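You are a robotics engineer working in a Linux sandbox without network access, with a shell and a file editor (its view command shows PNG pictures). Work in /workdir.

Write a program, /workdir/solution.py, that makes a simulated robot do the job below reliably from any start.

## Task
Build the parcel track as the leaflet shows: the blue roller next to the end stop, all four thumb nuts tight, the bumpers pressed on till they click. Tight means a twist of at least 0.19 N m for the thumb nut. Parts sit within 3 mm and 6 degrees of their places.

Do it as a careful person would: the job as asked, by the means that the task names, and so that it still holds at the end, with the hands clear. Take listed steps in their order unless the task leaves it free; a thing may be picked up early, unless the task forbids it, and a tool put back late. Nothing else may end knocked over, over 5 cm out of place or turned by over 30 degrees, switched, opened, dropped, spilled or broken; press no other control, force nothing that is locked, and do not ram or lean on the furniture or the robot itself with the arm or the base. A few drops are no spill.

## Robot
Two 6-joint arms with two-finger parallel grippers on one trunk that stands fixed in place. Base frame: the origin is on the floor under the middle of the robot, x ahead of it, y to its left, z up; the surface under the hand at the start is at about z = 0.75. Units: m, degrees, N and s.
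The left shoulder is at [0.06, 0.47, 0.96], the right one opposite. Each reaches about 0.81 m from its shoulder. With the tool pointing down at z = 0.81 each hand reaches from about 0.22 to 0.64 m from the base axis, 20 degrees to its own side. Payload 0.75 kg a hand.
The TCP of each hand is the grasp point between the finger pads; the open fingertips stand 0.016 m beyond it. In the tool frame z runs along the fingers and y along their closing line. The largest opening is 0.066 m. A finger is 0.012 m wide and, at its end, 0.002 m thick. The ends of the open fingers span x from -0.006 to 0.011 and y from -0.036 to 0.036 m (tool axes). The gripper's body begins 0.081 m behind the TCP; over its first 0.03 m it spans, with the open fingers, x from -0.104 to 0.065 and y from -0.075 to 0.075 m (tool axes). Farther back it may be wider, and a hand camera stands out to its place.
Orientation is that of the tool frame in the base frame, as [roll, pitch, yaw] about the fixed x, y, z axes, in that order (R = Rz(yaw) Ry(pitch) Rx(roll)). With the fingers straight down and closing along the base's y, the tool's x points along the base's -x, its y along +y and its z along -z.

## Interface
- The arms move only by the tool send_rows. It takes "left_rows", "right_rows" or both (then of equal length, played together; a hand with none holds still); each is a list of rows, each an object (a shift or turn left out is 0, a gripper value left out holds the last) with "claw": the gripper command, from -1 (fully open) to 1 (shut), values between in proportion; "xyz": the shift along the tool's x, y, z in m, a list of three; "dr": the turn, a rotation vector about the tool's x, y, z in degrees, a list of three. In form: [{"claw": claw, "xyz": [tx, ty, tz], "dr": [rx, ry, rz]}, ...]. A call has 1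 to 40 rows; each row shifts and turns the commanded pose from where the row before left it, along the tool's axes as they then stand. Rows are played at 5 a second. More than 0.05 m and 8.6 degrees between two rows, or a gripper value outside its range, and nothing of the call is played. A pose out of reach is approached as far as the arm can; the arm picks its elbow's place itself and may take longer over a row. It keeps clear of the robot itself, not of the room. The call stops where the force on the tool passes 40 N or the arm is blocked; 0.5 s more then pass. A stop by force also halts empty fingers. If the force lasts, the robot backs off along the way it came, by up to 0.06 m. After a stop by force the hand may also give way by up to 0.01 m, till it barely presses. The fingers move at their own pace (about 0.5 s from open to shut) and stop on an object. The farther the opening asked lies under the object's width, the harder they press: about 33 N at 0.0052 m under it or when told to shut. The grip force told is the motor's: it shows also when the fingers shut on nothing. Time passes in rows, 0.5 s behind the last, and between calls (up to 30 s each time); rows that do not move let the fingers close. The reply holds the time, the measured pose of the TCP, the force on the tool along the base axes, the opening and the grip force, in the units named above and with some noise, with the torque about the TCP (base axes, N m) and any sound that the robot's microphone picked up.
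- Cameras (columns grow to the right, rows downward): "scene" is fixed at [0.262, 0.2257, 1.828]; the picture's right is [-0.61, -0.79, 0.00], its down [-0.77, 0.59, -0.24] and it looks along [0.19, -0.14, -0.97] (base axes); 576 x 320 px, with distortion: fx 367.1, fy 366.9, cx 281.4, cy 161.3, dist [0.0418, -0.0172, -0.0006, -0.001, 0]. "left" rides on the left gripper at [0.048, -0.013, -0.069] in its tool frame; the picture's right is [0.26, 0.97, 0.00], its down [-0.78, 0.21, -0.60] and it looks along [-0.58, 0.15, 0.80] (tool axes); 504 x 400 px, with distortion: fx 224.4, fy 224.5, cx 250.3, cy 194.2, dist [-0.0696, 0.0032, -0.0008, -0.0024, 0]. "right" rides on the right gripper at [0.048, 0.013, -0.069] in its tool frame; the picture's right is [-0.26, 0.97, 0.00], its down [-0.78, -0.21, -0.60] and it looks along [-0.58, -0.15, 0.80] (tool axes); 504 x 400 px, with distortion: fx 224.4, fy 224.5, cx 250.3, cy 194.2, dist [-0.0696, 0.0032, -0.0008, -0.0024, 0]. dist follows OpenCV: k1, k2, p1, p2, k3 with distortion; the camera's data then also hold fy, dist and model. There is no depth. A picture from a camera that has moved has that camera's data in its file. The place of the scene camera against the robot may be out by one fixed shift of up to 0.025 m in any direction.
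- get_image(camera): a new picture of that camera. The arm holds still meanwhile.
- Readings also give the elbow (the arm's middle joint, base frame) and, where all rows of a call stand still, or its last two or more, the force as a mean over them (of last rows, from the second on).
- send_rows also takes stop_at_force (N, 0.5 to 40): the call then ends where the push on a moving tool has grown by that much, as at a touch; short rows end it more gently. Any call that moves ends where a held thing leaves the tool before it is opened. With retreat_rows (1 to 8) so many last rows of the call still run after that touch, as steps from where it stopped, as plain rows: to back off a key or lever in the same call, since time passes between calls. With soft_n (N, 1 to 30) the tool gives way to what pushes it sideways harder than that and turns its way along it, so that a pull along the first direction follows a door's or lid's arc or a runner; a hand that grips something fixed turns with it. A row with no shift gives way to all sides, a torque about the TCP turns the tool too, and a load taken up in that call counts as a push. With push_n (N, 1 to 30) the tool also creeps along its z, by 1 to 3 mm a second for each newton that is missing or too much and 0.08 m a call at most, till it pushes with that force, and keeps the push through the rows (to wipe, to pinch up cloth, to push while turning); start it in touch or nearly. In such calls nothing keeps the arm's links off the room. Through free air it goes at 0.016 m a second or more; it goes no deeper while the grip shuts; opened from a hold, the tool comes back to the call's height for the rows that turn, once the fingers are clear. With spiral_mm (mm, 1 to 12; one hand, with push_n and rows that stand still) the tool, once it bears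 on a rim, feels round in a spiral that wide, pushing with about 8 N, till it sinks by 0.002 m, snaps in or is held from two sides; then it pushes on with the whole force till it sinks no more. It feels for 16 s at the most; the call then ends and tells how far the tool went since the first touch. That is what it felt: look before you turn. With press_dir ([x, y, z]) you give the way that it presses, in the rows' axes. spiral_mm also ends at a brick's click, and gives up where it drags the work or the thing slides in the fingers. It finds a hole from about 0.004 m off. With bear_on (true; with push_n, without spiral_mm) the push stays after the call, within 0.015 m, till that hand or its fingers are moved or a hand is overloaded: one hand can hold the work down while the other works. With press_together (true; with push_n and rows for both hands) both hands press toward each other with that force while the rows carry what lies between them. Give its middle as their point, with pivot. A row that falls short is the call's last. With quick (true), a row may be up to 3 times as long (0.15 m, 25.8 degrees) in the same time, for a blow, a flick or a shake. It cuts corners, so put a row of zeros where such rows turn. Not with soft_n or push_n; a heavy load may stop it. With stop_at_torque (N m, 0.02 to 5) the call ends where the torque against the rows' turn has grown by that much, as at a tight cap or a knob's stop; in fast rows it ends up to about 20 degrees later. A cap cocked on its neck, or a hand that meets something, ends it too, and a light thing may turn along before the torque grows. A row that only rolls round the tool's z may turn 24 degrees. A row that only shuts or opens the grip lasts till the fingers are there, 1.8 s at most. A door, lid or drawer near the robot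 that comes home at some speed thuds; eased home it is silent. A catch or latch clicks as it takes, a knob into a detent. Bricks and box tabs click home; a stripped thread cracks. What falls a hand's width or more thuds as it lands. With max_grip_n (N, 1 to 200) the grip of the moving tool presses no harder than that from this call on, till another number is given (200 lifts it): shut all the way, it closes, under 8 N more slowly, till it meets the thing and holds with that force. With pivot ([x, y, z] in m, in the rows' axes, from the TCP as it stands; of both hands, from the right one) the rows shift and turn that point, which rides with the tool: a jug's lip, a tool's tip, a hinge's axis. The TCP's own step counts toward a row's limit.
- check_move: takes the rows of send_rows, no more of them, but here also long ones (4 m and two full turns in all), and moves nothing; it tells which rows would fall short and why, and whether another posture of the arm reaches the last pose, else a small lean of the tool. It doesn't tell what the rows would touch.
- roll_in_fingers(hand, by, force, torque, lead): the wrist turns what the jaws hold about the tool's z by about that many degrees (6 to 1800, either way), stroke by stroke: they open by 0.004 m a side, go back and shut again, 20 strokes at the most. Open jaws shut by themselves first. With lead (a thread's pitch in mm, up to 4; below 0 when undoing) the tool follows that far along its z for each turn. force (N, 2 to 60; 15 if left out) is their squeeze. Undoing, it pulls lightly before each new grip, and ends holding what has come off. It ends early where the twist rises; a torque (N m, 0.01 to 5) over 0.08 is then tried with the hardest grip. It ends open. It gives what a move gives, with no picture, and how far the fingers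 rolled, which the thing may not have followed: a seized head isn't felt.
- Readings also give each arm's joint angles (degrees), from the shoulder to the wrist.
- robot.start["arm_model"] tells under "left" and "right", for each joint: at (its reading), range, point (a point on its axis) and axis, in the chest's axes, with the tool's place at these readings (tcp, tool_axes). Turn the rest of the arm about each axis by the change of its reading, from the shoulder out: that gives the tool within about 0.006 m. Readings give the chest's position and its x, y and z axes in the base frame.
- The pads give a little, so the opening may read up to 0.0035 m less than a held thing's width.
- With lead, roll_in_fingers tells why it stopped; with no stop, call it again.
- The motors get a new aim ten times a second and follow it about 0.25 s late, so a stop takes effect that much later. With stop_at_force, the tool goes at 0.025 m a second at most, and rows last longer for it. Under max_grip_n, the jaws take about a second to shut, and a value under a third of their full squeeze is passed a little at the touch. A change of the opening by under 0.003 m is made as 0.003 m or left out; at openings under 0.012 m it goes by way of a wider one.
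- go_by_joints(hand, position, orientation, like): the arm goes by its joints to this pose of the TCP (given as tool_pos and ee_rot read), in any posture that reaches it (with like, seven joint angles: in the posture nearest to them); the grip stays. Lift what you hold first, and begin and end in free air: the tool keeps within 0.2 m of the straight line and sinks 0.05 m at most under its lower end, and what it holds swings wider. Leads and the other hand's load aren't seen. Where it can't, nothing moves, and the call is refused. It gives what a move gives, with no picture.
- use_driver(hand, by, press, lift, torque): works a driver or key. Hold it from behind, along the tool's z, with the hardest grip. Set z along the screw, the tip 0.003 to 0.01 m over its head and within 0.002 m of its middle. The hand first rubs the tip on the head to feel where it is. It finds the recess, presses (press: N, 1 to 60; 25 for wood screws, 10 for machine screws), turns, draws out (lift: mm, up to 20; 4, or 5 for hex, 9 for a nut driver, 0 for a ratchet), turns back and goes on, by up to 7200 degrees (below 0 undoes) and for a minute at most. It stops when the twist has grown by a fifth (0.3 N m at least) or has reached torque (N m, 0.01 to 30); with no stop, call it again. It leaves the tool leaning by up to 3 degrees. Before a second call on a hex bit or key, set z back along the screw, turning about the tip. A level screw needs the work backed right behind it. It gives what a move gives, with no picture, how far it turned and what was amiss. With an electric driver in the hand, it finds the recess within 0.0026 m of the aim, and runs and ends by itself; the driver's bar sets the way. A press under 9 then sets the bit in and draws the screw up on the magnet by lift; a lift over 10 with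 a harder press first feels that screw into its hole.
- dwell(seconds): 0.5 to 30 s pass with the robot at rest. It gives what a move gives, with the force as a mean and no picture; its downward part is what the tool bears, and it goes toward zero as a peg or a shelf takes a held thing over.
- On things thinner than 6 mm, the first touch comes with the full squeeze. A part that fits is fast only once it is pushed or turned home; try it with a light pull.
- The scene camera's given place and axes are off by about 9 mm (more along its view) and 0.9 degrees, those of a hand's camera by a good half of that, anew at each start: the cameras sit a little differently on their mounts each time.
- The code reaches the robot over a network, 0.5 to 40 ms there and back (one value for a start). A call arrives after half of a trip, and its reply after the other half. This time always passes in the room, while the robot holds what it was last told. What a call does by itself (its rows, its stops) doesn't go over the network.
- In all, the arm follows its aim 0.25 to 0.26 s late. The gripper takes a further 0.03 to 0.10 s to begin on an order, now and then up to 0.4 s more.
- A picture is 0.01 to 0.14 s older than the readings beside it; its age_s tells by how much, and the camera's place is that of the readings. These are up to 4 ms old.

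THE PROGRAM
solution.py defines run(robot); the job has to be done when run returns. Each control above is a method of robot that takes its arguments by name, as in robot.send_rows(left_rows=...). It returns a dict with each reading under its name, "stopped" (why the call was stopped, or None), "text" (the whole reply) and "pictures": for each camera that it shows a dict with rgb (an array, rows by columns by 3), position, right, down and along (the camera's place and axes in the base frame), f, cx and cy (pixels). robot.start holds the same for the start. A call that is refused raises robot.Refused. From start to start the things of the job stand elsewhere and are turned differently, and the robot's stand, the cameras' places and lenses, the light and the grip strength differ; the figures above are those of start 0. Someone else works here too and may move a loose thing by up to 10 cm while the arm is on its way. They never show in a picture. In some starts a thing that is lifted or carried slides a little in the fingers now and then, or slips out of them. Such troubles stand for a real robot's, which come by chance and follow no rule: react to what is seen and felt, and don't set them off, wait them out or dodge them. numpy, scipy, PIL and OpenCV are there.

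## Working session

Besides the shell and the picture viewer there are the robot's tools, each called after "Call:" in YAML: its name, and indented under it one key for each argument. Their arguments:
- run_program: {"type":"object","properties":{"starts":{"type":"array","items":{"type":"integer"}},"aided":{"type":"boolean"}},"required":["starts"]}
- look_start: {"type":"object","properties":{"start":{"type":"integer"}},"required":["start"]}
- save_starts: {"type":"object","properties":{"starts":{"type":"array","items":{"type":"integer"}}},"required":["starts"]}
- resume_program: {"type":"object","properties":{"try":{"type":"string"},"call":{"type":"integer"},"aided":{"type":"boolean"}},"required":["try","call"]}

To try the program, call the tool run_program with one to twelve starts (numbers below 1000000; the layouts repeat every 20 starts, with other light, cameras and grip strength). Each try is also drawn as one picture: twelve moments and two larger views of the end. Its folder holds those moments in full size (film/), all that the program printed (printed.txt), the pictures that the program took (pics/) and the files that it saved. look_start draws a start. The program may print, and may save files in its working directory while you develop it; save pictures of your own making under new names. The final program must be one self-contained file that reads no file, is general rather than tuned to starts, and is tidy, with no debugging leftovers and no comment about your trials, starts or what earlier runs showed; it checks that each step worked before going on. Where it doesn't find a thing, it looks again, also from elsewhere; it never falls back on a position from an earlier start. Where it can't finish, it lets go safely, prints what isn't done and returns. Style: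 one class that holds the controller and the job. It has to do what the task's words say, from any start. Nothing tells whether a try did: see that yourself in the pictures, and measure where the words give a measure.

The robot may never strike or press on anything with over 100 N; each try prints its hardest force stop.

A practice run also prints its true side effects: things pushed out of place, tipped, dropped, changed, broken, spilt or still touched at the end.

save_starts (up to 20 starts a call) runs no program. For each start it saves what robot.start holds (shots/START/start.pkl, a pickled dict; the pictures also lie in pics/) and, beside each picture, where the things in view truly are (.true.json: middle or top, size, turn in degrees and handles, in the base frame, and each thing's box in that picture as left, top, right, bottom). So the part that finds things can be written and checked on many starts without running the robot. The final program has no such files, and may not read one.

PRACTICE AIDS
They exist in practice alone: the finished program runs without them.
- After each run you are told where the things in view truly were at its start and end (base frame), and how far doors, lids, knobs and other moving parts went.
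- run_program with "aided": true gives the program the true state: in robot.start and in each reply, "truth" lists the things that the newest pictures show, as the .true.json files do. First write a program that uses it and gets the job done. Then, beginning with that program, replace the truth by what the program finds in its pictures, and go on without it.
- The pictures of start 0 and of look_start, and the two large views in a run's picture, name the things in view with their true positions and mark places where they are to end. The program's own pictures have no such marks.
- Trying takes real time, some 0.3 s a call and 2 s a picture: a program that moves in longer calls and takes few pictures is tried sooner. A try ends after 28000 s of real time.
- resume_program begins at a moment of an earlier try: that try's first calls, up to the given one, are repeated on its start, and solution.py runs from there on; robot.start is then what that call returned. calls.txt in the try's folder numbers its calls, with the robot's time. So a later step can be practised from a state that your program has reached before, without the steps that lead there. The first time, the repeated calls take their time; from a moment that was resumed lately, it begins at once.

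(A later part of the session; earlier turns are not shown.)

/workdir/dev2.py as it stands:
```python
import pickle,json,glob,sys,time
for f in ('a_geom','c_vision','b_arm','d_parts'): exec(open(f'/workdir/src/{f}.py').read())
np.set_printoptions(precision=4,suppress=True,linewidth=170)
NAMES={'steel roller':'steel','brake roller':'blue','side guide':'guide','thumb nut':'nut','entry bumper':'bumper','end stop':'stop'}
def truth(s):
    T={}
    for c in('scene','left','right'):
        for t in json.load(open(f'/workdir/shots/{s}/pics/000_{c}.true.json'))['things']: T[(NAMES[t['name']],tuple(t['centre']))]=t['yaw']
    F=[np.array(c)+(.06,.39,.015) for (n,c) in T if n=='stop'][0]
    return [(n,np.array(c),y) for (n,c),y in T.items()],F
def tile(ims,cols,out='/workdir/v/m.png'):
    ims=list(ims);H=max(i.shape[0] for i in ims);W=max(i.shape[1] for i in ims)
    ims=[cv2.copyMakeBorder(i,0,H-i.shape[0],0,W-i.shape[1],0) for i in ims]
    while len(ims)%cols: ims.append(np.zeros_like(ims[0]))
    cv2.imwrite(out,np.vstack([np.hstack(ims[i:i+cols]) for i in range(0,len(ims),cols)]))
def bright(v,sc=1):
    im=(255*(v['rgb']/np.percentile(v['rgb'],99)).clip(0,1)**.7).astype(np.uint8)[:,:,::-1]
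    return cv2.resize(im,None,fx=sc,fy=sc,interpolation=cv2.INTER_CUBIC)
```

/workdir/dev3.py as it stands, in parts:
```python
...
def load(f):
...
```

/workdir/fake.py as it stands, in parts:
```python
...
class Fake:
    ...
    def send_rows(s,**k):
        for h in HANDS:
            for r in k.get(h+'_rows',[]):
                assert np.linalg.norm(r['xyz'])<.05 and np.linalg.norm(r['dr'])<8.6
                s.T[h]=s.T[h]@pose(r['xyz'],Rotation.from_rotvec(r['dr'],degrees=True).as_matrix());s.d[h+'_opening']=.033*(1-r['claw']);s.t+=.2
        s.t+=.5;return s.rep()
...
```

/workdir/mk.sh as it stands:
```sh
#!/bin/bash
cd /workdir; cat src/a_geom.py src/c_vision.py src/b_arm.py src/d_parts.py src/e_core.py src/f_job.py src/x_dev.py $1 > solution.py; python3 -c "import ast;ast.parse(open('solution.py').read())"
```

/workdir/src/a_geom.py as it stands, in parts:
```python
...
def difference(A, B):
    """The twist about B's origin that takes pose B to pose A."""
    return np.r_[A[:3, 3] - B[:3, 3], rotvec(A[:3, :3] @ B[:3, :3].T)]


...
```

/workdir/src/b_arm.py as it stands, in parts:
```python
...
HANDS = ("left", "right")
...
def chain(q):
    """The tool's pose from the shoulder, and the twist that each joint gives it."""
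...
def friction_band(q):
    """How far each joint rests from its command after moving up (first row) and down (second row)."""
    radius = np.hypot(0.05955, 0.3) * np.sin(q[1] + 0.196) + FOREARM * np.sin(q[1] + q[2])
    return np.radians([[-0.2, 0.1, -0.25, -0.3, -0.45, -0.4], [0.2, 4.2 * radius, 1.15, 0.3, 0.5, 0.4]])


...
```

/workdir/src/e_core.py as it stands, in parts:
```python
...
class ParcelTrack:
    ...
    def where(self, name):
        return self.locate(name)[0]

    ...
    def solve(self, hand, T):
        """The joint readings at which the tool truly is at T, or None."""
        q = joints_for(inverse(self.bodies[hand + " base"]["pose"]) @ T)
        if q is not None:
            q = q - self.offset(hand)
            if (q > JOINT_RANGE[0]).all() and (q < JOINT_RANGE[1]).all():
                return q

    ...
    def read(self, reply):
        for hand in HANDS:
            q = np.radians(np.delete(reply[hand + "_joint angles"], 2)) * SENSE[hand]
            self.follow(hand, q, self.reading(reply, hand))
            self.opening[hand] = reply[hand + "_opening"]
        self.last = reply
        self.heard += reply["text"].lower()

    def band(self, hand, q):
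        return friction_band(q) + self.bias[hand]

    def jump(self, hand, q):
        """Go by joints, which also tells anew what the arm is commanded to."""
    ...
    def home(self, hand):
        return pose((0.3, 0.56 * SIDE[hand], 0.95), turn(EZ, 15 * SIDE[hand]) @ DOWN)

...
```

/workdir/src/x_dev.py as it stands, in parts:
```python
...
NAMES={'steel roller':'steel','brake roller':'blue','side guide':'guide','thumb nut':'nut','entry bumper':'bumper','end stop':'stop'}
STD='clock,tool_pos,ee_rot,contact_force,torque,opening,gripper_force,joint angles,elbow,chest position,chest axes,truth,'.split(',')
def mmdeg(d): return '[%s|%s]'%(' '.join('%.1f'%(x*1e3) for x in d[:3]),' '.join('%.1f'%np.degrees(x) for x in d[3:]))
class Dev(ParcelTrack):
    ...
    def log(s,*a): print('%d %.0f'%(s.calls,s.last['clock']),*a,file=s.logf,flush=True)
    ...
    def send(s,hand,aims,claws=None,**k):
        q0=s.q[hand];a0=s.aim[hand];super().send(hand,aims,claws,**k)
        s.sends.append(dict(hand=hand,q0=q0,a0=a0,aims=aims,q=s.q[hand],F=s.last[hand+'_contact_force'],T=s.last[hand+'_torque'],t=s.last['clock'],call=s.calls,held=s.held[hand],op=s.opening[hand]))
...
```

Call:
run_program:
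  starts: [11]
  aided: true

```text
start 11: the program ran to its end; ended at 76 s after 67 calls; force stops 0; side effects: none; picture: runs/009_start11/film.png
truly, at the start (base frame, m): steel roller middle [0.599, 0.295, 0.771], turned 0.0 degrees; steel roller middle [0.395, 0.295, 0.771], turned 0.0 degrees; steel roller middle [0.65, 0.295, 0.771], turned 0.0 degrees; steel roller middle [0.446, 0.295, 0.771], turned 0.0 degrees; steel roller middle [0.701, 0.295, 0.771], turned 0.0 degrees; steel roller middle [0.548, 0.295, 0.771], turned 0.0 degrees; brake roller middle [0.497, 0.295, 0.771], turned 0.0 degrees; end stop middle [0.55, -0.43, 0.789], turned -90.0 degrees; side guide middle [0.472, -0.05, 0.765], turned -90.0 degrees; side guide middle [0.388, -0.034, 0.765], turned -98.0 degrees; entry bumper middle [0.665, -0.3, 0.769], turned -90.0 degrees; thumb nut middle [0.58, -0.3, 0.767], turned -90.0 degrees; thumb nut middle [0.58, -0.362, 0.767], turned -90.0 degrees; entry bumper middle [0.665, -0.362, 0.769], turned -90.0 degrees; thumb nut middle [0.505, -0.3, 0.767], turned -90.0 degrees; thumb nut middle [0.401, -0.332, 0.767], turned -12.0 degrees
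truly, at the end (base frame, m): steel roller middle [0.599, 0.295, 0.771], turned 0.0 degrees; steel roller middle [0.395, 0.295, 0.771], turned 0.0 degrees; steel roller middle [0.65, 0.295, 0.771], turned 0.0 degrees; steel roller middle [0.446, 0.295, 0.771], turned 0.0 degrees; steel roller middle [0.701, 0.295, 0.771], turned 0.0 degrees; steel roller middle [0.548, 0.295, 0.771], turned 0.0 degrees; brake roller middle [0.497, 0.295, 0.771], turned 0.0 degrees; end stop middle [0.55, -0.43, 0.789], turned -90.0 degrees; side guide middle [0.472, -0.05, 0.765], turned -90.0 degrees; side guide middle [0.388, -0.034, 0.765], turned -98.0 degrees; entry bumper middle [0.665, -0.3, 0.769], turned -90.0 degrees; thumb nut middle [0.58, -0.3, 0.767], turned -90.0 degrees; thumb nut middle [0.58, -0.362, 0.767], turned -90.0 degrees; entry bumper middle [0.665, -0.362, 0.769], turned -90.0 degrees; thumb nut middle [0.505, -0.3, 0.767], turned -90.0 degrees; thumb nut middle [0.401, -0.332, 0.767], turned -12.0 degrees
Refused: it found no way there; nothing moved
```

```bash
cd /workdir && cat > t27.py <<'E'
from dev3 import *
S=pickle.load(open(sys.argv[1]+'/sends.pkl','rb'))
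q00=S[0]['q0']
for d in S:
    a=d['aims'][-1];J=chain(d['q'])[1];tau=J.T@np.r_[d['F'],d['T']]
    print('%2d'%d['call'],'dw' if 'dwell' in d else '  ','q',' '.join('%5.2f'%x for x in np.degrees(d['q']-q00)),'| q-a',' '.join('%5.2f'%x for x in np.degrees(d['q']-a)),'| tau',' '.join('%5.2f'%x for x in tau))
print(np.degrees(friction_band(q00)),chain(np.radians([25,15,115,10,45,-20]))[0][:3,3])
E
python3 t27.py runs/009_start11; grep TEXT runs/009_start11/log.txt | head -3
```

```text
 4    q -0.17  0.40 -0.61  0.32  0.19 -0.38 | q-a -0.00  0.55  0.49  0.40  0.17 -0.52 | tau  0.19  0.51  1.89  0.07  1.40 -0.03
 5    q -0.18  0.44 -0.59 -0.08  0.22  0.32 | q-a -0.06  0.44  0.37 -0.10  0.08  0.06 | tau -0.25 -0.95  0.11  0.01  0.48  0.04
 6    q -0.17  0.59 -0.59  0.13  0.22  0.33 | q-a -0.10  0.44  0.21  0.00 -0.04 -0.05 | tau -0.25 -1.35 -0.91 -0.17 -0.27 -0.05
 7    q -0.07  1.13 -0.62  0.16  0.91  0.38 | q-a -0.06  0.83  0.04 -0.06  0.53 -0.12 | tau  0.19 -0.96  0.07 -0.07  0.51 -0.06
 8    q -0.09  1.10 -0.38  0.22  0.71  0.42 | q-a -0.12  0.65  0.12 -0.10  0.22 -0.20 | tau -0.36 -1.18 -1.34 -0.26 -0.57 -0.02
 9    q -0.08  1.14 -0.38  0.46  0.89  0.46 | q-a -0.16  0.54 -0.03  0.04  0.27 -0.28 | tau -0.51 -1.21 -0.56 -0.27  0.02 -0.07
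10    q -0.08  1.12  0.52  0.64  0.60  0.55 | q-a -0.21  0.37  0.72  0.12 -0.14 -0.31 | tau  0.03 -1.06 -0.68 -0.10 -0.19 -0.05
11    q -0.07  1.15  0.57  0.92  0.60  0.54 | q-a -0.25  0.25  0.62  0.30 -0.26 -0.44 | tau  0.66 -0.65 -0.30  0.04 -0.08 -0.07
12    q  0.07  1.36  0.78  0.81  0.73  0.93 | q-a -0.16  0.31  0.68  0.09 -0.25 -0.16 | tau -0.61 -0.57  0.78 -0.08  0.79  0.01
13    q  0.23  1.50  0.77  0.73  0.79  1.15 | q-a -0.05  0.30  0.52 -0.09 -0.30 -0.07 | tau -0.63 -1.08 -0.21 -0.08  0.14  0.05
14    q  0.21  1.53  1.08  1.24  0.91  1.14 | q-a -0.13  0.18  0.68  0.32 -0.31 -0.20 | tau -0.03 -1.10 -0.86 -0.01 -0.41  0.03
15    q  0.22  1.65  1.51  1.13  0.93  1.34 | q-a -0.16  0.15  0.96  0.11 -0.41 -0.12 | tau -0.37 -0.58  0.17 -0.03  0.39  0.03
16    q  0.33  2.02  1.48  1.11  1.10  1.49 | q-a -0.11  0.37  0.78 -0.01 -0.36 -0.08 | tau -0.44 -0.29  1.33  0.02  1.15  0.03
17    q  0.34  2.41  1.40  1.09  1.52  1.55 | q-a -0.14  0.61  0.55 -0.13 -0.06 -0.14 | tau -0.29  0.58  2.31 -0.04  1.66 -0.06
17 dw q  0.36  2.41  1.39  1.24  1.49  1.52 | q-a -0.13  0.61  0.54  0.02 -0.08 -0.17 | tau -0.29  0.58  2.31 -0.05  1.66 -0.06
17 dw q  0.36  2.45  1.30  1.29  1.51  1.50 | q-a -0.13  0.65  0.45  0.07 -0.07 -0.19 | tau -0.29  0.58  2.31 -0.05  1.65 -0.06
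20    q  0.36  2.58  0.44  1.32  2.28  1.55 | q-a -0.08  0.93 -0.25  0.20  0.82 -0.03 | tau  0.29  0.57  2.47  0.09  1.77 -0.05
21    q  0.37  2.60  0.37  1.05  1.70  1.45 | q-a -0.01  1.10 -0.18  0.03  0.37 -0.00 | tau  0.36 -1.89 -1.93  0.09 -0.84  0.07
22    q  0.36  2.60  0.40  1.03  1.91  1.36 | q-a  0.03  1.25 -0.00  0.11  0.69  0.03 | tau -0.06  0.94  1.66  0.14  0.95  0.04
23    q  0.35  2.58  0.39  1.06  1.82  1.35 | q-a  0.07  1.39  0.14  0.24  0.73  0.14 | tau -0.27  0.57  0.80 -0.05  0.48  0.03
24    q  0.27  2.57  0.38  1.11  1.30  0.83 | q-a  0.03  1.53  0.28  0.39  0.32 -0.27 | tau  0.52 -0.52 -1.62 -0.00 -1.15 -0.03
25    q  0.24  2.53  0.42  1.11  1.24  0.81 | q-a  0.06  1.63  0.47  0.48  0.39 -0.16 | tau -0.20  0.52 -0.82 -0.06 -0.78  0.01
26    q  0.20  2.53  0.30  0.32  1.10  1.14 | q-a  0.06  1.78  0.50 -0.21  0.36  0.29 | tau -0.07  1.74  1.35  0.17  0.53  0.05
27    q  0.21  2.53 -0.20  0.34  1.33  0.76 | q-a  0.12  1.93  0.15 -0.09  0.71  0.02 | tau  0.33  0.76  0.07  0.07 -0.15  0.01
28    q  0.16  2.51 -0.21  0.50  0.91  0.66 | q-a  0.13  2.06  0.29  0.18  0.42  0.04 | tau  0.45  0.24 -1.61 -0.08 -1.38 -0.06
29    q  0.12  2.48 -0.20  0.45  0.86  0.65 | q-a  0.13  2.18  0.45  0.23  0.48  0.16 | tau  0.11  1.46 -0.39  0.11 -0.84  0.07
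30    q -0.05  2.45 -0.33  0.45  0.49  0.15 | q-a  0.02  2.30  0.47  0.32  0.23 -0.23 | tau  0.27  0.18 -1.56  0.05 -1.30  0.05
31    q -0.06  2.22 -0.46  0.23  0.33 -0.04 | q-a  0.05  2.23  0.49  0.21  0.19 -0.30 | tau  0.13  0.40 -1.66  0.06 -1.46  0.06
32    q -0.07  2.20 -0.60  0.23  0.55 -0.05 | q-a  0.09  2.35  0.50  0.31  0.53 -0.19 | tau -0.22  2.90  1.20  0.05 -0.13  0.01
33    q -0.05  2.11 -1.08  0.03  0.56 -0.01 | q-a  0.17  2.41  0.17  0.21  0.66 -0.02 | tau -0.23  2.39  1.36  0.15  0.17  0.07
34    q -0.07  1.97 -1.10 -0.17  0.41 -0.04 | q-a  0.19  2.43  0.30  0.11  0.63  0.07 | tau  0.37  1.82 -0.07  0.19 -0.70  0.06
35    q -0.08  1.64 -1.11 -0.35  0.31 -0.04 | q-a  0.24  2.24  0.44  0.03  0.65  0.19 | tau -0.20  1.83  0.64  0.09 -0.11  0.04
36    q -0.08  1.41 -1.06 -0.56 -0.17 -0.03 | q-a  0.28  2.16  0.64 -0.08  0.29  0.31 | tau -0.43  0.48 -2.19 -0.10 -1.92  0.07
37    q -0.12  1.24 -1.10 -0.70 -0.57 -0.05 | q-a  0.29  2.14  0.75 -0.12  0.01  0.41 | tau -0.06  0.86 -1.13  0.01 -1.20  0.05
37 dw q -0.13  1.19 -1.12 -0.76 -0.59 -0.05 | q-a  0.29  2.09  0.73 -0.18 -0.01  0.41 | tau -0.06  0.87 -1.13  0.01 -1.20  0.05
37 dw q -0.15  1.08 -1.10 -0.76 -0.60 -0.08 | q-a  0.26  1.98  0.75 -0.18 -0.02  0.39 | tau -0.06  0.88 -1.12  0.01 -1.20  0.05
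40    q -0.15  1.04 -1.27 -0.58 -0.08 -0.27 | q-a  0.22  1.79  0.43 -0.10  0.38  0.07 | tau  0.19  1.90  1.85  0.11  0.79 -0.03
41    q -0.14  1.01 -1.10 -0.60 -0.41 -0.27 | q-a  0.17  1.62  0.45 -0.22 -0.07 -0.04 | tau  0.18 -0.44 -2.24 -0.06 -1.66  0.01
42    q -0.14  0.99 -1.11 -0.60 -0.05  0.14 | q-a  0.12  1.44  0.29 -0.32  0.17  0.24 | tau -0.40  0.58  0.79 -0.05  0.40 -0.01
43    q -0.14  1.00 -1.08 -0.60 -0.05  0.14 | q-a  0.08  1.30  0.17 -0.42  0.06  0.13 | tau  0.33 -0.75 -1.99 -0.07 -1.40 -0.03
44    q -0.13  0.99 -0.91 -0.40  0.10  0.16 | q-a  0.03  1.14  0.19 -0.32  0.08  0.03 | tau  0.40 -0.36 -1.13 -0.01 -0.87 -0.03
45    q -0.13  1.02 -0.83 -0.17  0.11  0.16 | q-a -0.02  1.02  0.13 -0.19 -0.03 -0.09 | tau  0.23 -1.15 -1.46 -0.11 -0.83 -0.05
46    q -0.13  1.01 -0.69  0.14  0.35  0.16 | q-a -0.06  0.86  0.11  0.02  0.10 -0.22 | tau -0.10 -1.26 -1.40 -0.17 -0.80 -0.06
47    q -0.15  1.02 -0.39  0.50  0.44  0.13 | q-a -0.14  0.72  0.26  0.28  0.06 -0.36 | tau  0.10 -0.01  0.49 -0.02  0.30 -0.05
48    q -0.14  1.01  0.09  0.49  0.53  0.16 | q-a -0.17  0.56  0.59  0.17  0.03 -0.46 | tau  0.14  0.51  1.54  0.15  1.00 -0.00
49    q -0.14  1.01  0.50  0.50  0.21  0.33 | q-a -0.23  0.41  0.85  0.08 -0.41 -0.41 | tau -0.83 -1.15 -1.08 -0.37 -0.34 -0.06
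50    q -0.11  1.13  0.51  0.82  0.43  0.33 | q-a -0.24  0.38  0.71  0.30 -0.30 -0.52 | tau -0.19  0.54  1.53 -0.05  1.01 -0.06
51    q -0.02  1.43  0.49  0.83  0.79  0.52 | q-a -0.20  0.53  0.54  0.20 -0.07 -0.45 | tau -0.16 -0.10  1.15  0.14  0.99  0.07
52    q  0.01  1.48  0.50  1.04  0.83  0.58 | q-a -0.22  0.43  0.40  0.32 -0.15 -0.51 | tau  0.16 -0.90 -0.64 -0.10 -0.26 -0.07
53    q  0.00  1.52  0.91  1.03  0.82  0.83 | q-a -0.28  0.32  0.66  0.21 -0.27 -0.38 | tau -0.20 -0.42  0.44  0.01  0.46  0.02
54    q  0.15  1.68  0.97  0.95  0.82  1.05 | q-a -0.19  0.33  0.57  0.03 -0.40 -0.29 | tau -0.00 -1.65 -1.16 -0.02 -0.37  0.03
55    q  0.18  1.93  1.18  0.90  1.28  1.25 | q-a -0.20  0.43  0.63 -0.12 -0.06 -0.21 | tau -0.29 -0.08  0.74 -0.11  0.64 -0.03
56    q  0.17  2.07  1.19  1.31  1.31  1.24 | q-a -0.27  0.42  0.49  0.19 -0.15 -0.34 | tau -0.03 -0.55  0.98 -0.04  0.96 -0.04
57    q  0.30  2.23  1.21  1.25  1.32  1.44 | q-a -0.19  0.43  0.36  0.03 -0.25 -0.25 | tau -0.65 -1.62 -1.30 -0.19 -0.52  0.01
57 dw q  0.32  2.22  1.32  1.20  1.32  1.52 | q-a -0.16  0.42  0.47 -0.02 -0.25 -0.17 | tau -0.65 -1.62 -1.30 -0.19 -0.52  0.01
57 dw q  0.34  2.27  1.42  1.18  1.33  1.51 | q-a -0.15  0.47  0.57 -0.04 -0.25 -0.19 | tau -0.65 -1.62 -1.30 -0.19 -0.52  0.01
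60    q -0.18  0.90 -1.27 -0.67 -0.44 -0.15 | q-a  0.33  2.10  0.88  0.10  0.38  0.55 | tau -0.37  2.12  0.95  0.13  0.00  0.08
61    q -0.16  0.87 -0.90 -0.57 -0.36 -0.17 | q-a  0.15  1.47  0.65 -0.19 -0.02  0.06 | tau  0.17 -0.10 -2.11 -0.11 -1.77 -0.02
62    q -0.16  0.82 -0.21 -0.06 -0.37  0.24 | q-a -0.04  0.82  0.74 -0.08 -0.51 -0.01 | tau  0.22 -1.08 -1.87 -0.18 -1.28 -0.08
63    q  0.75  3.64  1.78  1.92  2.90  2.33 | q-a -0.13  0.64 -0.27 -0.10  0.36 -0.32 | tau -0.36 -0.87 -0.45 -0.19 -0.07 -0.04
64    q -0.11  2.43 -0.68  0.24  0.93  0.25 | q-a  0.01  2.43  0.27  0.22  0.79 -0.00 | tau  0.27  1.70  0.48  0.10 -0.15  0.00
65    q  0.48  4.33  0.19  2.16  3.48  1.97 | q-a -0.41  1.33 -1.86  0.14  0.95 -0.69 | tau -0.02 -1.07 -0.36 -0.09 -0.01 -0.04
66    q -0.56  1.38 -2.99 -0.49  0.15 -1.28 | q-a  0.06  2.88 -0.53  0.49  1.21 -0.34 | tau -0.41  1.87  0.59  0.05 -0.05  0.07
[[-0.2     0.1    -0.25   -0.3    -0.45   -0.4   ]
 [ 0.2     2.3337  1.15    0.3     0.5     0.4   ]] [ 0.3374  0.1844 -0.1159]
4 7   TEXT send_rows ["right joints allow a turn about the tool's z of: [130.0, -210.0]"] None
5 8   TEXT send_rows ["right joints allow a turn about the tool's z of: [130.0, -210.0]"] None
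6 8   TEXT send_rows ["right joints allow a turn about the tool's z of: [130.0, -210.0]"] None
```

```bash
cd /workdir && sed -i "s/chest axes,truth,'/chest axes,truth,right joints allow a turn about the tool\\\\'s z of,left joints allow a turn about the tool\\\\'s z of,'/" src/x_dev.py && grep STD= src/x_dev.py && cat > e5.py <<'E'
def experiment(s):
    for h in HANDS: s.jump(h,s.solve(h,s.home(h)))
    h='right';q=np.radians([35,45,60,-10,50,40]);s.jump(h,q);T0=s.where(h);q0=s.q[h]
    def rep(tag): s.log(tag,mmdeg(difference(s.where(h),T0)),np.round(np.degrees(s.q[h]-q0),2),s.last[h+'_contact_force'])
    def rows(*r,**k): s.read(s.robot.send_rows(right_rows=list(r),**k))
    Z=dict(xyz=[0,0,0]);rep('start')
    for i in range(3): rows(Z,Z);rep('zero')
    for i in range(6): rows(dict(xyz=[1e-6*(-1)**i,0,0]),Z);rep('1um')
    for i in range(6): rows(dict(xyz=[1e-4*(-1)**i,0,0]),Z);rep('0.1mm')
    for i in range(3): s.read(s.robot.dwell(seconds=2));rep('dwell')
    for i in range(4): s.jump(h,q);rep('jump')
    for i in range(8): rows(dict(xyz=[0,0,.001]),Z);rep('z+1')
    for i in range(3): s.jump(h,q+np.radians([.3,.5,.5,.3,.3,.3])*(i+1));rep('jump+')
    for i in range(3): rows(Z,Z);rep('zero')
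E
./mk.sh e5.py
```

```text
STD='clock,tool_pos,ee_rot,contact_force,torque,opening,gripper_force,joint angles,elbow,chest position,chest axes,truth,right joints allow a turn about the tool\'s z of,left joints allow a turn about the tool\'s z of,'.split(',')
```

Call:
run_program:
  starts: [11]
  aided: true

```text
start 11: the program ran to its end; ended at 44 s after 39 calls; force stops 0; side effects: none; picture: runs/010_start11/film.png
truly, at the start (base frame, m): steel roller middle [0.599, 0.295, 0.771], turned 0.0 degrees; steel roller middle [0.395, 0.295, 0.771], turned 0.0 degrees; steel roller middle [0.65, 0.295, 0.771], turned 0.0 degrees; steel roller middle [0.446, 0.295, 0.771], turned 0.0 degrees; steel roller middle [0.701, 0.295, 0.771], turned 0.0 degrees; steel roller middle [0.548, 0.295, 0.771], turned 0.0 degrees; brake roller middle [0.497, 0.295, 0.771], turned 0.0 degrees; end stop middle [0.55, -0.43, 0.789], turned -90.0 degrees; side guide middle [0.472, -0.05, 0.765], turned -90.0 degrees; side guide middle [0.388, -0.034, 0.765], turned -98.0 degrees; entry bumper middle [0.665, -0.3, 0.769], turned -90.0 degrees; thumb nut middle [0.58, -0.3, 0.767], turned -90.0 degrees; thumb nut middle [0.58, -0.362, 0.767], turned -90.0 degrees; entry bumper middle [0.665, -0.362, 0.769], turned -90.0 degrees; thumb nut middle [0.505, -0.3, 0.767], turned -90.0 degrees; thumb nut middle [0.401, -0.332, 0.767], turned -12.0 degrees
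truly, at the end (base frame, m): steel roller middle [0.599, 0.295, 0.771], turned 0.0 degrees; steel roller middle [0.395, 0.295, 0.771], turned 0.0 degrees; steel roller middle [0.65, 0.295, 0.771], turned 0.0 degrees; steel roller middle [0.446, 0.295, 0.771], turned 0.0 degrees; steel roller middle [0.701, 0.295, 0.771], turned 0.0 degrees; steel roller middle [0.548, 0.295, 0.771], turned 0.0 degrees; brake roller middle [0.497, 0.295, 0.771], turned 0.0 degrees; end stop middle [0.55, -0.43, 0.789], turned -90.0 degrees; side guide middle [0.472, -0.05, 0.765], turned -90.0 degrees; side guide middle [0.388, -0.034, 0.765], turned -98.0 degrees; entry bumper middle [0.665, -0.3, 0.769], turned -90.0 degrees; thumb nut middle [0.58, -0.3, 0.767], turned -90.0 degrees; thumb nut middle [0.58, -0.362, 0.767], turned -90.0 degrees; entry bumper middle [0.665, -0.362, 0.769], turned -90.0 degrees; thumb nut middle [0.505, -0.3, 0.767], turned -90.0 degrees; thumb nut middle [0.401, -0.332, 0.767], turned -12.0 degrees
```

```bash
cd /workdir && sed -E 's/ +/ /g' runs/010_start11/log.txt | cut -c1-160 | head -42
```

```text
3 6 start [0.0 0.0 0.0|0.0 0.0 0.0] [0. 0. 0. 0. 0. 0.] [-5.6, -2.9, 0.5]
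4 6 TEXT send_rows ['left_mean force: [4.44, 1.4, 0.34]', 'right_mean force: [-1.09, -0.72, 1.62]'] None
4 7 zero [1.3 0.4 0.2|0.2 -0.3 0.0] [-0.06 0.03 0. 0.01 -0.43 -0.01] [-0.3, -1.3, 2.4]
5 7 TEXT send_rows ['left_mean force: [4.51, 1.57, 0.02]', 'right_mean force: [-1.17, -0.85, 1.83]'] None
5 8 zero [1.3 0.2 0.1|0.2 -0.3 0.0] [-0.07 0.02 0.05 0.01 -0.46 -0.01] [-1.4, -0.6, 1.6]
6 8 TEXT send_rows ['left_mean force: [4.06, 1.05, 0.11]', 'right_mean force: [-1.02, -0.53, 1.56]'] None
6 9 zero [1.3 0.2 0.1|0.2 -0.3 0.0] [-0.07 0.03 0.05 0.01 -0.47 -0.01] [-0.8, -0.9, 1.5]
7 9 TEXT send_rows ['left_mean force: [3.97, 1.15, 0.17]', 'right_mean force: [-1.46, -0.96, 1.4]'] None
7 10 1um [1.3 0.1 -0.0|0.2 -0.3 0.0] [-0.08 0.03 0.06 0.01 -0.47 -0.01] [-2.1, -0.8, 2.4]
8 10 TEXT send_rows ['left_mean force: [3.76, 1.04, -0.36]', 'right_mean force: [-1.03, -0.84, 1.28]'] None
8 11 1um [1.4 0.1 -0.2|0.2 -0.3 0.0] [-0.08 0.05 0.05 0.01 -0.48 -0.01] [-0.8, -1.5, 1.4]
9 11 TEXT send_rows ['left_mean force: [3.43, 1.31, -0.21]', 'right_mean force: [-1.53, -0.77, 1.43]'] None
9 12 1um [1.5 -0.0 -0.1|0.2 -0.3 0.0] [-0.1 0.03 0.08 0. -0.53 -0.02] [-1.7, -2.0, 1.4]
10 12 TEXT send_rows ['left_mean force: [3.65, 0.86, -0.4]', 'right_mean force: [-1.1, -0.72, 1.32]'] None
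10 13 1um [1.6 -0.0 -0.2|0.2 -0.3 0.0] [-0.1 0.06 0.06 0. -0.52 -0.02] [-1.2, -0.6, 1.5]
11 13 TEXT send_rows ['left_mean force: [3.53, 1.3, -0.1]', 'right_mean force: [-1.38, -0.67, 1.41]'] None
11 14 1um [1.6 -0.0 -0.3|0.2 -0.3 -0.0] [-0.1 0.07 0.05 0. -0.53 -0.02] [-1.8, 0.1, 0.6]
12 14 TEXT send_rows ['left_mean force: [3.16, 1.1, -0.2]', 'right_mean force: [-1.5, -0.8, 1.37]'] None
12 15 1um [1.6 -0.1 -0.4|0.2 -0.3 -0.0] [-0.11 0.07 0.06 -0. -0.54 -0.02] [-1.5, -1.7, 1.7]
13 16 0.1mm [1.6 -0.1 -0.5|0.3 -0.3 -0.1] [-0.11 0.08 0.06 -0.02 -0.53 0.08] [-2.8, -1.0, 1.4]
14 17 0.1mm [1.6 -0.1 -0.5|0.3 -0.3 -0.1] [-0.11 0.08 0.06 -0.02 -0.53 0.08] [-2.4, -1.6, 1.0]
15 18 0.1mm [1.7 -0.1 -0.6|0.3 -0.3 -0.1] [-0.11 0.1 0.05 -0.02 -0.54 0.08] [-2.2, -0.9, 1.2]
16 19 0.1mm [1.6 -0.2 -0.8|0.2 -0.3 -0.1] [-0.1 0.1 0.08 -0.07 -0.54 0.11] [-2.1, -2.2, 1.1]
17 20 0.1mm [1.8 -0.1 -0.6|0.2 -0.3 -0.1] [-0.1 0.12 0. -0.07 -0.51 0.1 ] [-8.1, -5.9, -0.1]
18 20 0.1mm [2.3 0.2 -0.1|0.3 -0.4 -0.1] [-0.1 0.16 -0.12 -0.09 -0.53 0.15] [-9.6, -6.2, -0.2]
19 20 TEXT dwell ['left_mean force: [2.25, 0.75, -0.46]', 'right_mean force: [-8.17, -5.82, -0.11]'] None
19 23 dwell [2.5 0.3 -0.0|0.3 -0.4 -0.1] [-0.11 0.2 -0.21 -0.1 -0.52 0.14] [-6.9, -6.2, -0.3]
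20 23 TEXT dwell ['left_mean force: [2.2, 0.74, -0.5]', 'right_mean force: [-6.93, -4.8, 0.17]'] None
20 26 dwell [2.7 0.2 0.1|0.3 -0.4 -0.2] [-0.12 0.23 -0.3 -0.09 -0.43 0.18] [-6.3, -3.8, -0.6]
21 26 TEXT dwell ['left_mean force: [1.9, 0.73, -0.69]', 'right_mean force: [-5.68, -4.08, 0.25]'] None
21 28 dwell [2.9 0.4 -0.2|0.3 -0.4 -0.2] [-0.12 0.29 -0.36 -0.09 -0.45 0.18] [-5.3, -3.4, 0.7]
22 29 jump [2.9 0.4 -0.3|0.3 -0.4 -0.2] [-0.12 0.3 -0.36 -0.09 -0.46 0.18] [0.9, 1.6, 1.0]
23 30 jump [2.8 0.3 -0.4|0.3 -0.4 -0.2] [-0.12 0.3 -0.34 -0.09 -0.46 0.18] [2.2, 1.3, 1.4]
24 30 jump [2.8 0.3 -0.5|0.3 -0.4 -0.2] [-0.12 0.32 -0.34 -0.09 -0.46 0.18] [1.2, 1.2, 0.8]
25 31 jump [2.8 0.2 -0.6|0.3 -0.4 -0.2] [-0.13 0.32 -0.33 -0.09 -0.47 0.18] [1.6, 1.5, 1.0]
26 32 z+1 [2.7 0.0 -1.0|0.3 -0.4 -0.1] [-0.13 0.29 -0.21 -0.1 -0.55 0.14] [3.5, 2.8, 1.2]
27 33 z+1 [2.7 0.0 -1.1|0.3 -0.4 -0.1] [-0.13 0.31 -0.21 -0.1 -0.56 0.14] [-1.4, -1.3, 1.2]
28 34 z+1 [2.8 0.1 -1.2|0.3 -0.4 -0.1] [-0.14 0.31 -0.2 -0.1 -0.63 0.14] [-1.3, -0.9, 2.2]
29 35 z+1 [2.8 0.1 -1.3|0.3 -0.4 -0.1] [-0.14 0.32 -0.2 -0.1 -0.63 0.14] [-2.7, -1.7, 1.7]
30 36 z+1 [2.7 -0.0 -3.5|0.2 -0.3 -0.1] [-0.14 0.54 -0.21 -0.11 -0.66 0.16] [-6.8, -5.2, 0.2]
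31 37 z+1 [3.9 0.9 -5.5|0.2 -0.3 -0.1] [-0.13 1.02 -0.71 -0.1 -0.65 0.16] [-8.1, -5.3, 1.3]
32 38 z+1 [3.8 0.9 -5.9|0.2 -0.3 -0.1] [-0.14 1.05 -0.7 -0.1 -0.67 0.16] [-6.4, -4.5, 0.7]
```

```bash
cd /workdir && tail -3 runs/009_start11/calls.txt; grep -v TEXT runs/010_start11/log.txt | sed -E 's/ +/ /g' | sed -n 31,37p; sed -i "s/chest axes,truth,/chest axes,truth,mean force,/" src/x_dev.py; cat > e5.py <<'E'
def experiment(s):
    for h in HANDS: s.jump(h,s.solve(h,s.home(h)))
    h='right';q=np.radians([20,15,100,-10,55,40]);s.jump(h,q);T0=s.where(h);q0=s.q[h]
    def rep(tag): s.log(tag,' '.join('%.2f'%x for x in np.degrees(s.q[h]-q0)),'|',' '.join('%.1f'%x for x in s.last[h+'_mean force']),'|',' '.join('%.2f'%x for x in s.last[h+'_torque']))
    def rows(*r,**k): s.read(s.robot.send_rows(right_rows=list(r),**k))
    Z=dict(xyz=[0,0,0]);rows(Z,Z,Z);rep('z')
    for tag,key,v in (('.02mm','xyz',[0,0,2e-5]),('.2mm','xyz',[0,0,2e-4]),('1mm','xyz',[0,0,1e-3]),('.02d','dr',[0,0,.02]),('.3d','dr',[0,0,.3])):
        for i in range(8): rows({key:list(np.array(v)*(-1)**i)},Z,Z);rep(tag)
    for i in range(6): rows(*[dict(xyz=[0,0,.001]),dict(xyz=[0,0,-.001])],Z,Z);rep('pair1mm')
    for i in range(6): rows(*[dict(xyz=[0,0,.00002*(-1)**k]) for k in range(20)],Z,Z);rep('20x.02')
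    s.log(s.last['text'])
E
./mk.sh e5.py
```

```text
64 73.9 s send_rows
65 75.0 s send_rows
66 76.4 s send_rows
33 38 z+1 [4.5 0.7 -7.1|0.2 -0.2 -0.2] [-0.18 1.29 -0.93 -0.1 -0.62 0.15] [-8.0, -5.8, 0.1]
34 39 jump+ [0.0 -1.2 -12.8|-0.2 0.9 -0.4] [-0.18 1.26 -0.12 0.3 -0.24 0.16] [4.7, 3.2, 0.1]
35 40 jump+ [-5.2 0.4 -16.3|-0.4 1.8 -0.3] [0.17 1.25 0.32 0.61 0.19 0.31] [-1.2, -1.7, 0.7]
36 41 jump+ [-10.6 1.9 -22.6|-0.9 2.7 -0.3] [0.58 1.53 0.77 0.57 0.53 0.68] [-0.2, 0.0, 1.6]
37 42 zero [-10.8 1.8 -23.0|-1.0 2.8 -0.3] [0.58 1.55 0.8 0.6 0.55 0.68] [-0.8, 0.4, 1.8]
38 43 zero [-10.9 1.7 -23.3|-1.0 2.8 -0.3] [0.58 1.56 0.81 0.6 0.57 0.68] [-0.8, -0.1, 2.2]
39 44 zero [-11.5 2.4 -23.8|-0.7 3.0 -0.4] [0.59 1.59 0.83 0.89 0.55 0.75] [0.6, 1.1, 1.6]
```

Call:
run_program:
  starts: [11]
  aided: true

```text
start 11: the program ran to its end; ended at 90 s after 56 calls; force stops 0; side effects: none; picture: runs/011_start11/film.png
truly, at the start (base frame, m): steel roller middle [0.599, 0.295, 0.771], turned 0.0 degrees; steel roller middle [0.395, 0.295, 0.771], turned 0.0 degrees; steel roller middle [0.65, 0.295, 0.771], turned 0.0 degrees; steel roller middle [0.446, 0.295, 0.771], turned 0.0 degrees; steel roller middle [0.701, 0.295, 0.771], turned 0.0 degrees; steel roller middle [0.548, 0.295, 0.771], turned 0.0 degrees; brake roller middle [0.497, 0.295, 0.771], turned 0.0 degrees; end stop middle [0.55, -0.43, 0.789], turned -90.0 degrees; side guide middle [0.472, -0.05, 0.765], turned -90.0 degrees; side guide middle [0.388, -0.034, 0.765], turned -98.0 degrees; entry bumper middle [0.665, -0.3, 0.769], turned -90.0 degrees; thumb nut middle [0.58, -0.3, 0.767], turned -90.0 degrees; thumb nut middle [0.58, -0.362, 0.767], turned -90.0 degrees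; entry bumper middle [0.665, -0.362, 0.769], turned -90.0 degrees; thumb nut middle [0.505, -0.3, 0.767], turned -90.0 degrees; thumb nut middle [0.401, -0.332, 0.767], turned -12.0 degrees
truly, at the end (base frame, m): steel roller middle [0.599, 0.295, 0.771], turned 0.0 degrees; steel roller middle [0.395, 0.295, 0.771], turned 0.0 degrees; steel roller middle [0.65, 0.295, 0.771], turned 0.0 degrees; steel roller middle [0.446, 0.295, 0.771], turned 0.0 degrees; steel roller middle [0.701, 0.295, 0.771], turned 0.0 degrees; steel roller middle [0.548, 0.295, 0.771], turned 0.0 degrees; brake roller middle [0.497, 0.295, 0.771], turned 0.0 degrees; end stop middle [0.55, -0.43, 0.789], turned -90.0 degrees; side guide middle [0.472, -0.05, 0.765], turned -90.0 degrees; side guide middle [0.388, -0.034, 0.765], turned -98.0 degrees; entry bumper middle [0.665, -0.3, 0.769], turned -90.0 degrees; thumb nut middle [0.58, -0.3, 0.767], turned -90.0 degrees; thumb nut middle [0.58, -0.362, 0.767], turned -90.0 degrees; entry bumper middle [0.665, -0.362, 0.769], turned -90.0 degrees; thumb nut middle [0.505, -0.3, 0.767], turned -90.0 degrees; thumb nut middle [0.401, -0.332, 0.767], turned -12.0 degrees
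```

```bash
cd /workdir && sed -E 's/ +/ /g' runs/011_start11/log.txt | cut -d' ' -f3- | cut -c1-160 | head -53
```

```text
z -0.01 0.07 -0.13 -0.05 -0.04 0.01 | -5.2 -2.2 0.5 | 0.04 0.16 -0.05
.02mm -0.01 0.07 -0.13 -0.05 -0.10 0.01 | -5.2 -1.9 0.3 | 0.01 0.12 -0.02
.02mm -0.01 0.09 -0.19 -0.05 -0.07 0.00 | -4.6 -1.6 0.4 | 0.03 0.12 -0.03
.02mm 0.01 0.06 -0.21 -0.10 -0.06 0.02 | -4.5 -1.5 0.3 | -0.02 0.13 -0.04
.02mm 0.01 0.09 -0.24 -0.13 -0.08 0.03 | -4.4 -1.8 0.1 | -0.02 0.12 -0.04
.02mm 0.01 0.11 -0.29 -0.12 -0.06 0.03 | -4.1 -1.4 0.6 | 0.04 0.14 -0.02
.02mm -0.00 0.12 -0.31 -0.10 -0.09 0.02 | -3.5 -1.3 0.5 | -0.02 0.08 -0.04
.02mm 0.00 0.14 -0.33 -0.10 -0.10 0.02 | -3.5 -1.3 0.5 | 0.01 0.08 -0.02
.02mm 0.01 0.14 -0.34 -0.10 -0.10 0.02 | -3.4 -1.3 0.3 | 0.03 0.08 -0.03
.2mm 0.01 0.16 -0.35 -0.10 -0.11 0.12 | -2.0 -1.0 1.0 | -0.03 0.15 -0.04
.2mm 0.01 0.16 -0.35 -0.10 -0.11 0.12 | -1.7 -1.0 1.0 | 0.03 0.15 -0.02
.2mm 0.00 0.17 -0.36 -0.11 -0.11 0.12 | -2.0 -0.7 0.9 | 0.02 0.14 -0.05
.2mm 0.01 0.20 -0.40 -0.10 -0.09 0.12 | -1.8 -0.6 1.0 | -0.02 0.14 -0.01
.2mm 0.01 0.26 -0.42 -0.10 -0.11 0.12 | -5.0 -1.9 0.5 | 0.02 0.02 -0.01
.2mm 0.05 0.26 -0.44 -0.14 -0.10 0.30 | -5.2 -2.0 -0.3 | 0.12 -0.12 0.00
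.2mm 0.06 0.30 -0.46 -0.14 -0.12 0.31 | -2.2 -1.2 0.9 | 0.00 0.13 -0.03
.2mm 0.07 0.31 -0.47 -0.13 -0.13 0.31 | -2.7 -0.8 0.3 | 0.06 -0.06 0.00
1mm 0.07 0.36 -0.54 -0.13 -0.10 0.31 | -2.2 -0.5 0.9 | -0.04 0.14 0.00
1mm 0.07 0.35 -0.51 -0.15 -0.15 0.27 | -0.3 -0.3 0.5 | 0.02 0.05 -0.05
1mm 0.08 0.35 -0.50 -0.17 -0.19 0.28 | -2.0 -0.8 1.1 | -0.04 0.11 -0.10
1mm 0.07 0.35 -0.51 -0.17 -0.18 0.28 | -2.8 -1.0 0.2 | 0.08 -0.05 0.00
1mm 0.07 0.35 -0.51 -0.17 -0.18 0.28 | -2.4 -1.2 0.6 | 0.01 0.10 -0.02
1mm 0.08 0.36 -0.52 -0.17 -0.19 0.28 | -3.0 -1.2 -0.0 | 0.08 -0.04 0.01
1mm 0.08 0.36 -0.53 -0.17 -0.19 0.28 | -2.6 -0.8 0.8 | -0.03 0.10 -0.01
1mm 0.05 0.37 -0.53 -0.18 -0.20 0.26 | -2.2 -0.5 1.0 | -0.04 0.06 -0.02
.02d 0.05 0.36 -0.54 -0.18 -0.19 0.26 | -3.2 -1.4 -0.1 | 0.06 -0.08 0.02
.02d 0.05 0.37 -0.53 -0.18 -0.20 0.26 | -0.4 0.0 -0.1 | 0.04 -0.04 -0.01
.02d 0.05 0.37 -0.53 -0.18 -0.20 0.26 | -0.3 -0.2 0.3 | 0.01 -0.02 -0.02
.02d 0.05 0.37 -0.53 -0.18 -0.20 0.26 | -0.3 -0.5 0.2 | 0.01 -0.05 -0.03
.02d 0.05 0.37 -0.53 -0.18 -0.20 0.26 | -0.1 0.2 0.1 | 0.01 -0.03 0.01
.02d 0.05 0.38 -0.52 -0.18 -0.20 0.27 | 2.8 1.0 0.9 | 0.00 0.08 -0.03
.02d 0.05 0.39 -0.51 -0.21 -0.18 0.28 | 0.5 0.1 0.6 | 0.00 0.02 -0.01
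.02d 0.05 0.39 -0.51 -0.21 -0.18 0.28 | -0.1 -0.1 0.2 | 0.04 0.05 -0.05
.3d 0.06 0.40 -0.50 -0.24 -0.16 0.29 | 0.1 0.3 0.5 | 0.02 0.08 -0.03
.3d 0.06 0.43 -0.53 -0.24 -0.15 0.29 | -2.1 -0.8 0.4 | 0.03 -0.03 0.00
.3d 0.06 0.43 -0.53 -0.24 -0.15 0.29 | 0.3 0.7 0.3 | 0.01 0.08 -0.04
.3d 0.06 0.43 -0.52 -0.24 -0.16 0.29 | 0.5 0.4 0.8 | -0.02 0.05 -0.02
.3d 0.06 0.43 -0.52 -0.24 -0.16 0.29 | 0.3 0.2 0.6 | -0.02 0.02 -0.03
.3d 0.06 0.46 -0.52 -0.24 -0.18 0.29 | 0.4 0.0 0.4 | 0.00 0.06 -0.01
.3d 0.06 0.46 -0.52 -0.24 -0.18 0.29 | 0.3 0.0 0.3 | 0.03 0.04 0.00
.3d 0.06 0.47 -0.51 -0.24 -0.18 0.29 | 0.6 0.5 0.7 | 0.00 0.09 -0.05
pair1mm 0.06 0.45 -0.47 -0.24 -0.21 0.30 | 0.6 0.6 0.8 | -0.04 0.11 0.00
pair1mm 0.06 0.48 -0.51 -0.24 -0.19 0.29 | -2.6 -0.6 -0.1 | 0.03 -0.09 -0.03
pair1mm 0.06 0.48 -0.53 -0.24 -0.19 0.29 | -2.3 -0.4 0.1 | 0.02 0.05 -0.02
pair1mm 0.05 0.49 -0.52 -0.24 -0.19 0.29 | -0.1 0.1 -0.1 | 0.02 -0.05 0.01
pair1mm 0.05 0.48 -0.52 -0.24 -0.19 0.29 | -2.4 -0.8 -0.3 | 0.06 -0.09 0.01
pair1mm 0.05 0.48 -0.52 -0.24 -0.19 0.29 | 0.3 0.9 0.8 | -0.07 0.03 -0.05
20x.02 0.02 0.48 -0.47 -0.23 -0.23 0.28 | 0.6 0.5 0.7 | -0.06 0.08 -0.07
20x.02 0.00 0.47 -0.43 -0.24 -0.29 0.27 | 0.4 0.2 0.5 | -0.06 0.08 -0.03
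20x.02 -0.01 0.48 -0.43 -0.22 -0.29 0.21 | 0.1 0.3 0.3 | -0.03 0.01 -0.02
20x.02 -0.02 0.48 -0.42 -0.22 -0.29 0.21 | -0.1 0.1 0.2 | 0.00 0.00 -0.02
20x.02 -0.03 0.49 -0.42 -0.23 -0.30 0.21 | -0.2 0.1 0.2 | 0.00 0.02 0.01
20x.02 -0.03 0.49 -0.41 -0.23 -0.30 0.21 | 0.1 0.1 0.0 | 0.01 0.01 0.01
```

```bash
cd /workdir && cat > e5.py <<'E'
def experiment(s):
    for h in HANDS: s.jump(h,s.solve(h,s.home(h)))
    h='right';u=np.radians([.6,.6,.6,.6,.6,.6])
    def rep(tag,a): s.log(tag,' '.join('%5.2f'%x for x in np.degrees(s.q[h]-a)),'|',' '.join('%.1f'%x for x in s.last[h+'_contact_force']))
    for tag,q,mode in(('far rows',[0,30,50,-10,50,40],0),('far rows again',[0,30,50,-10,50,40],0),('far jump',[0,30,50,-10,50,40],1),('far rows+tiny',[0,30,50,-10,50,40],2),('near rows',[0,5,100,-10,50,40],0)):
        s.jump(h,np.radians(q)-5*u);s.jump(h,np.radians(q));a=s.aim[h].copy();s.log(tag)
        for i in range(9):
            a=a+u
            if mode==0: s.send(h,[a,a,a])
            if mode==1: s.jump(h,a+s.band(h,a).mean(0))
            if mode==2: s.send(h,[a-u*k for k in(.2,.1,.05,.02,0,0)])
            rep('',s.aim[h])
E
./mk.sh e5.py
```

```text
(no output)
```

Call:
run_program:
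  starts: [11]
  aided: true

```text
start 11: the program ran to its end; ended at 68 s after 57 calls; force stops 0; side effects: none; picture: runs/012_start11/film.png
truly, at the start (base frame, m): steel roller middle [0.599, 0.295, 0.771], turned 0.0 degrees; steel roller middle [0.395, 0.295, 0.771], turned 0.0 degrees; steel roller middle [0.65, 0.295, 0.771], turned 0.0 degrees; steel roller middle [0.446, 0.295, 0.771], turned 0.0 degrees; steel roller middle [0.701, 0.295, 0.771], turned 0.0 degrees; steel roller middle [0.548, 0.295, 0.771], turned 0.0 degrees; brake roller middle [0.497, 0.295, 0.771], turned 0.0 degrees; end stop middle [0.55, -0.43, 0.789], turned -90.0 degrees; side guide middle [0.472, -0.05, 0.765], turned -90.0 degrees; side guide middle [0.388, -0.034, 0.765], turned -98.0 degrees; entry bumper middle [0.665, -0.3, 0.769], turned -90.0 degrees; thumb nut middle [0.58, -0.3, 0.767], turned -90.0 degrees; thumb nut middle [0.58, -0.362, 0.767], turned -90.0 degrees; entry bumper middle [0.665, -0.362, 0.769], turned -90.0 degrees; thumb nut middle [0.505, -0.3, 0.767], turned -90.0 degrees; thumb nut middle [0.401, -0.332, 0.767], turned -12.0 degrees
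truly, at the end (base frame, m): steel roller middle [0.599, 0.295, 0.771], turned 0.0 degrees; steel roller middle [0.395, 0.295, 0.771], turned 0.0 degrees; steel roller middle [0.65, 0.295, 0.771], turned 0.0 degrees; steel roller middle [0.446, 0.295, 0.771], turned 0.0 degrees; steel roller middle [0.701, 0.295, 0.771], turned 0.0 degrees; steel roller middle [0.548, 0.295, 0.771], turned 0.0 degrees; brake roller middle [0.497, 0.295, 0.771], turned 0.0 degrees; end stop middle [0.55, -0.43, 0.789], turned -90.0 degrees; side guide middle [0.472, -0.05, 0.765], turned -90.0 degrees; side guide middle [0.388, -0.034, 0.765], turned -98.0 degrees; entry bumper middle [0.665, -0.3, 0.769], turned -90.0 degrees; thumb nut middle [0.58, -0.3, 0.767], turned -90.0 degrees; thumb nut middle [0.58, -0.362, 0.767], turned -90.0 degrees; entry bumper middle [0.665, -0.362, 0.769], turned -90.0 degrees; thumb nut middle [0.505, -0.3, 0.767], turned -90.0 degrees; thumb nut middle [0.401, -0.332, 0.767], turned -12.0 degrees
```

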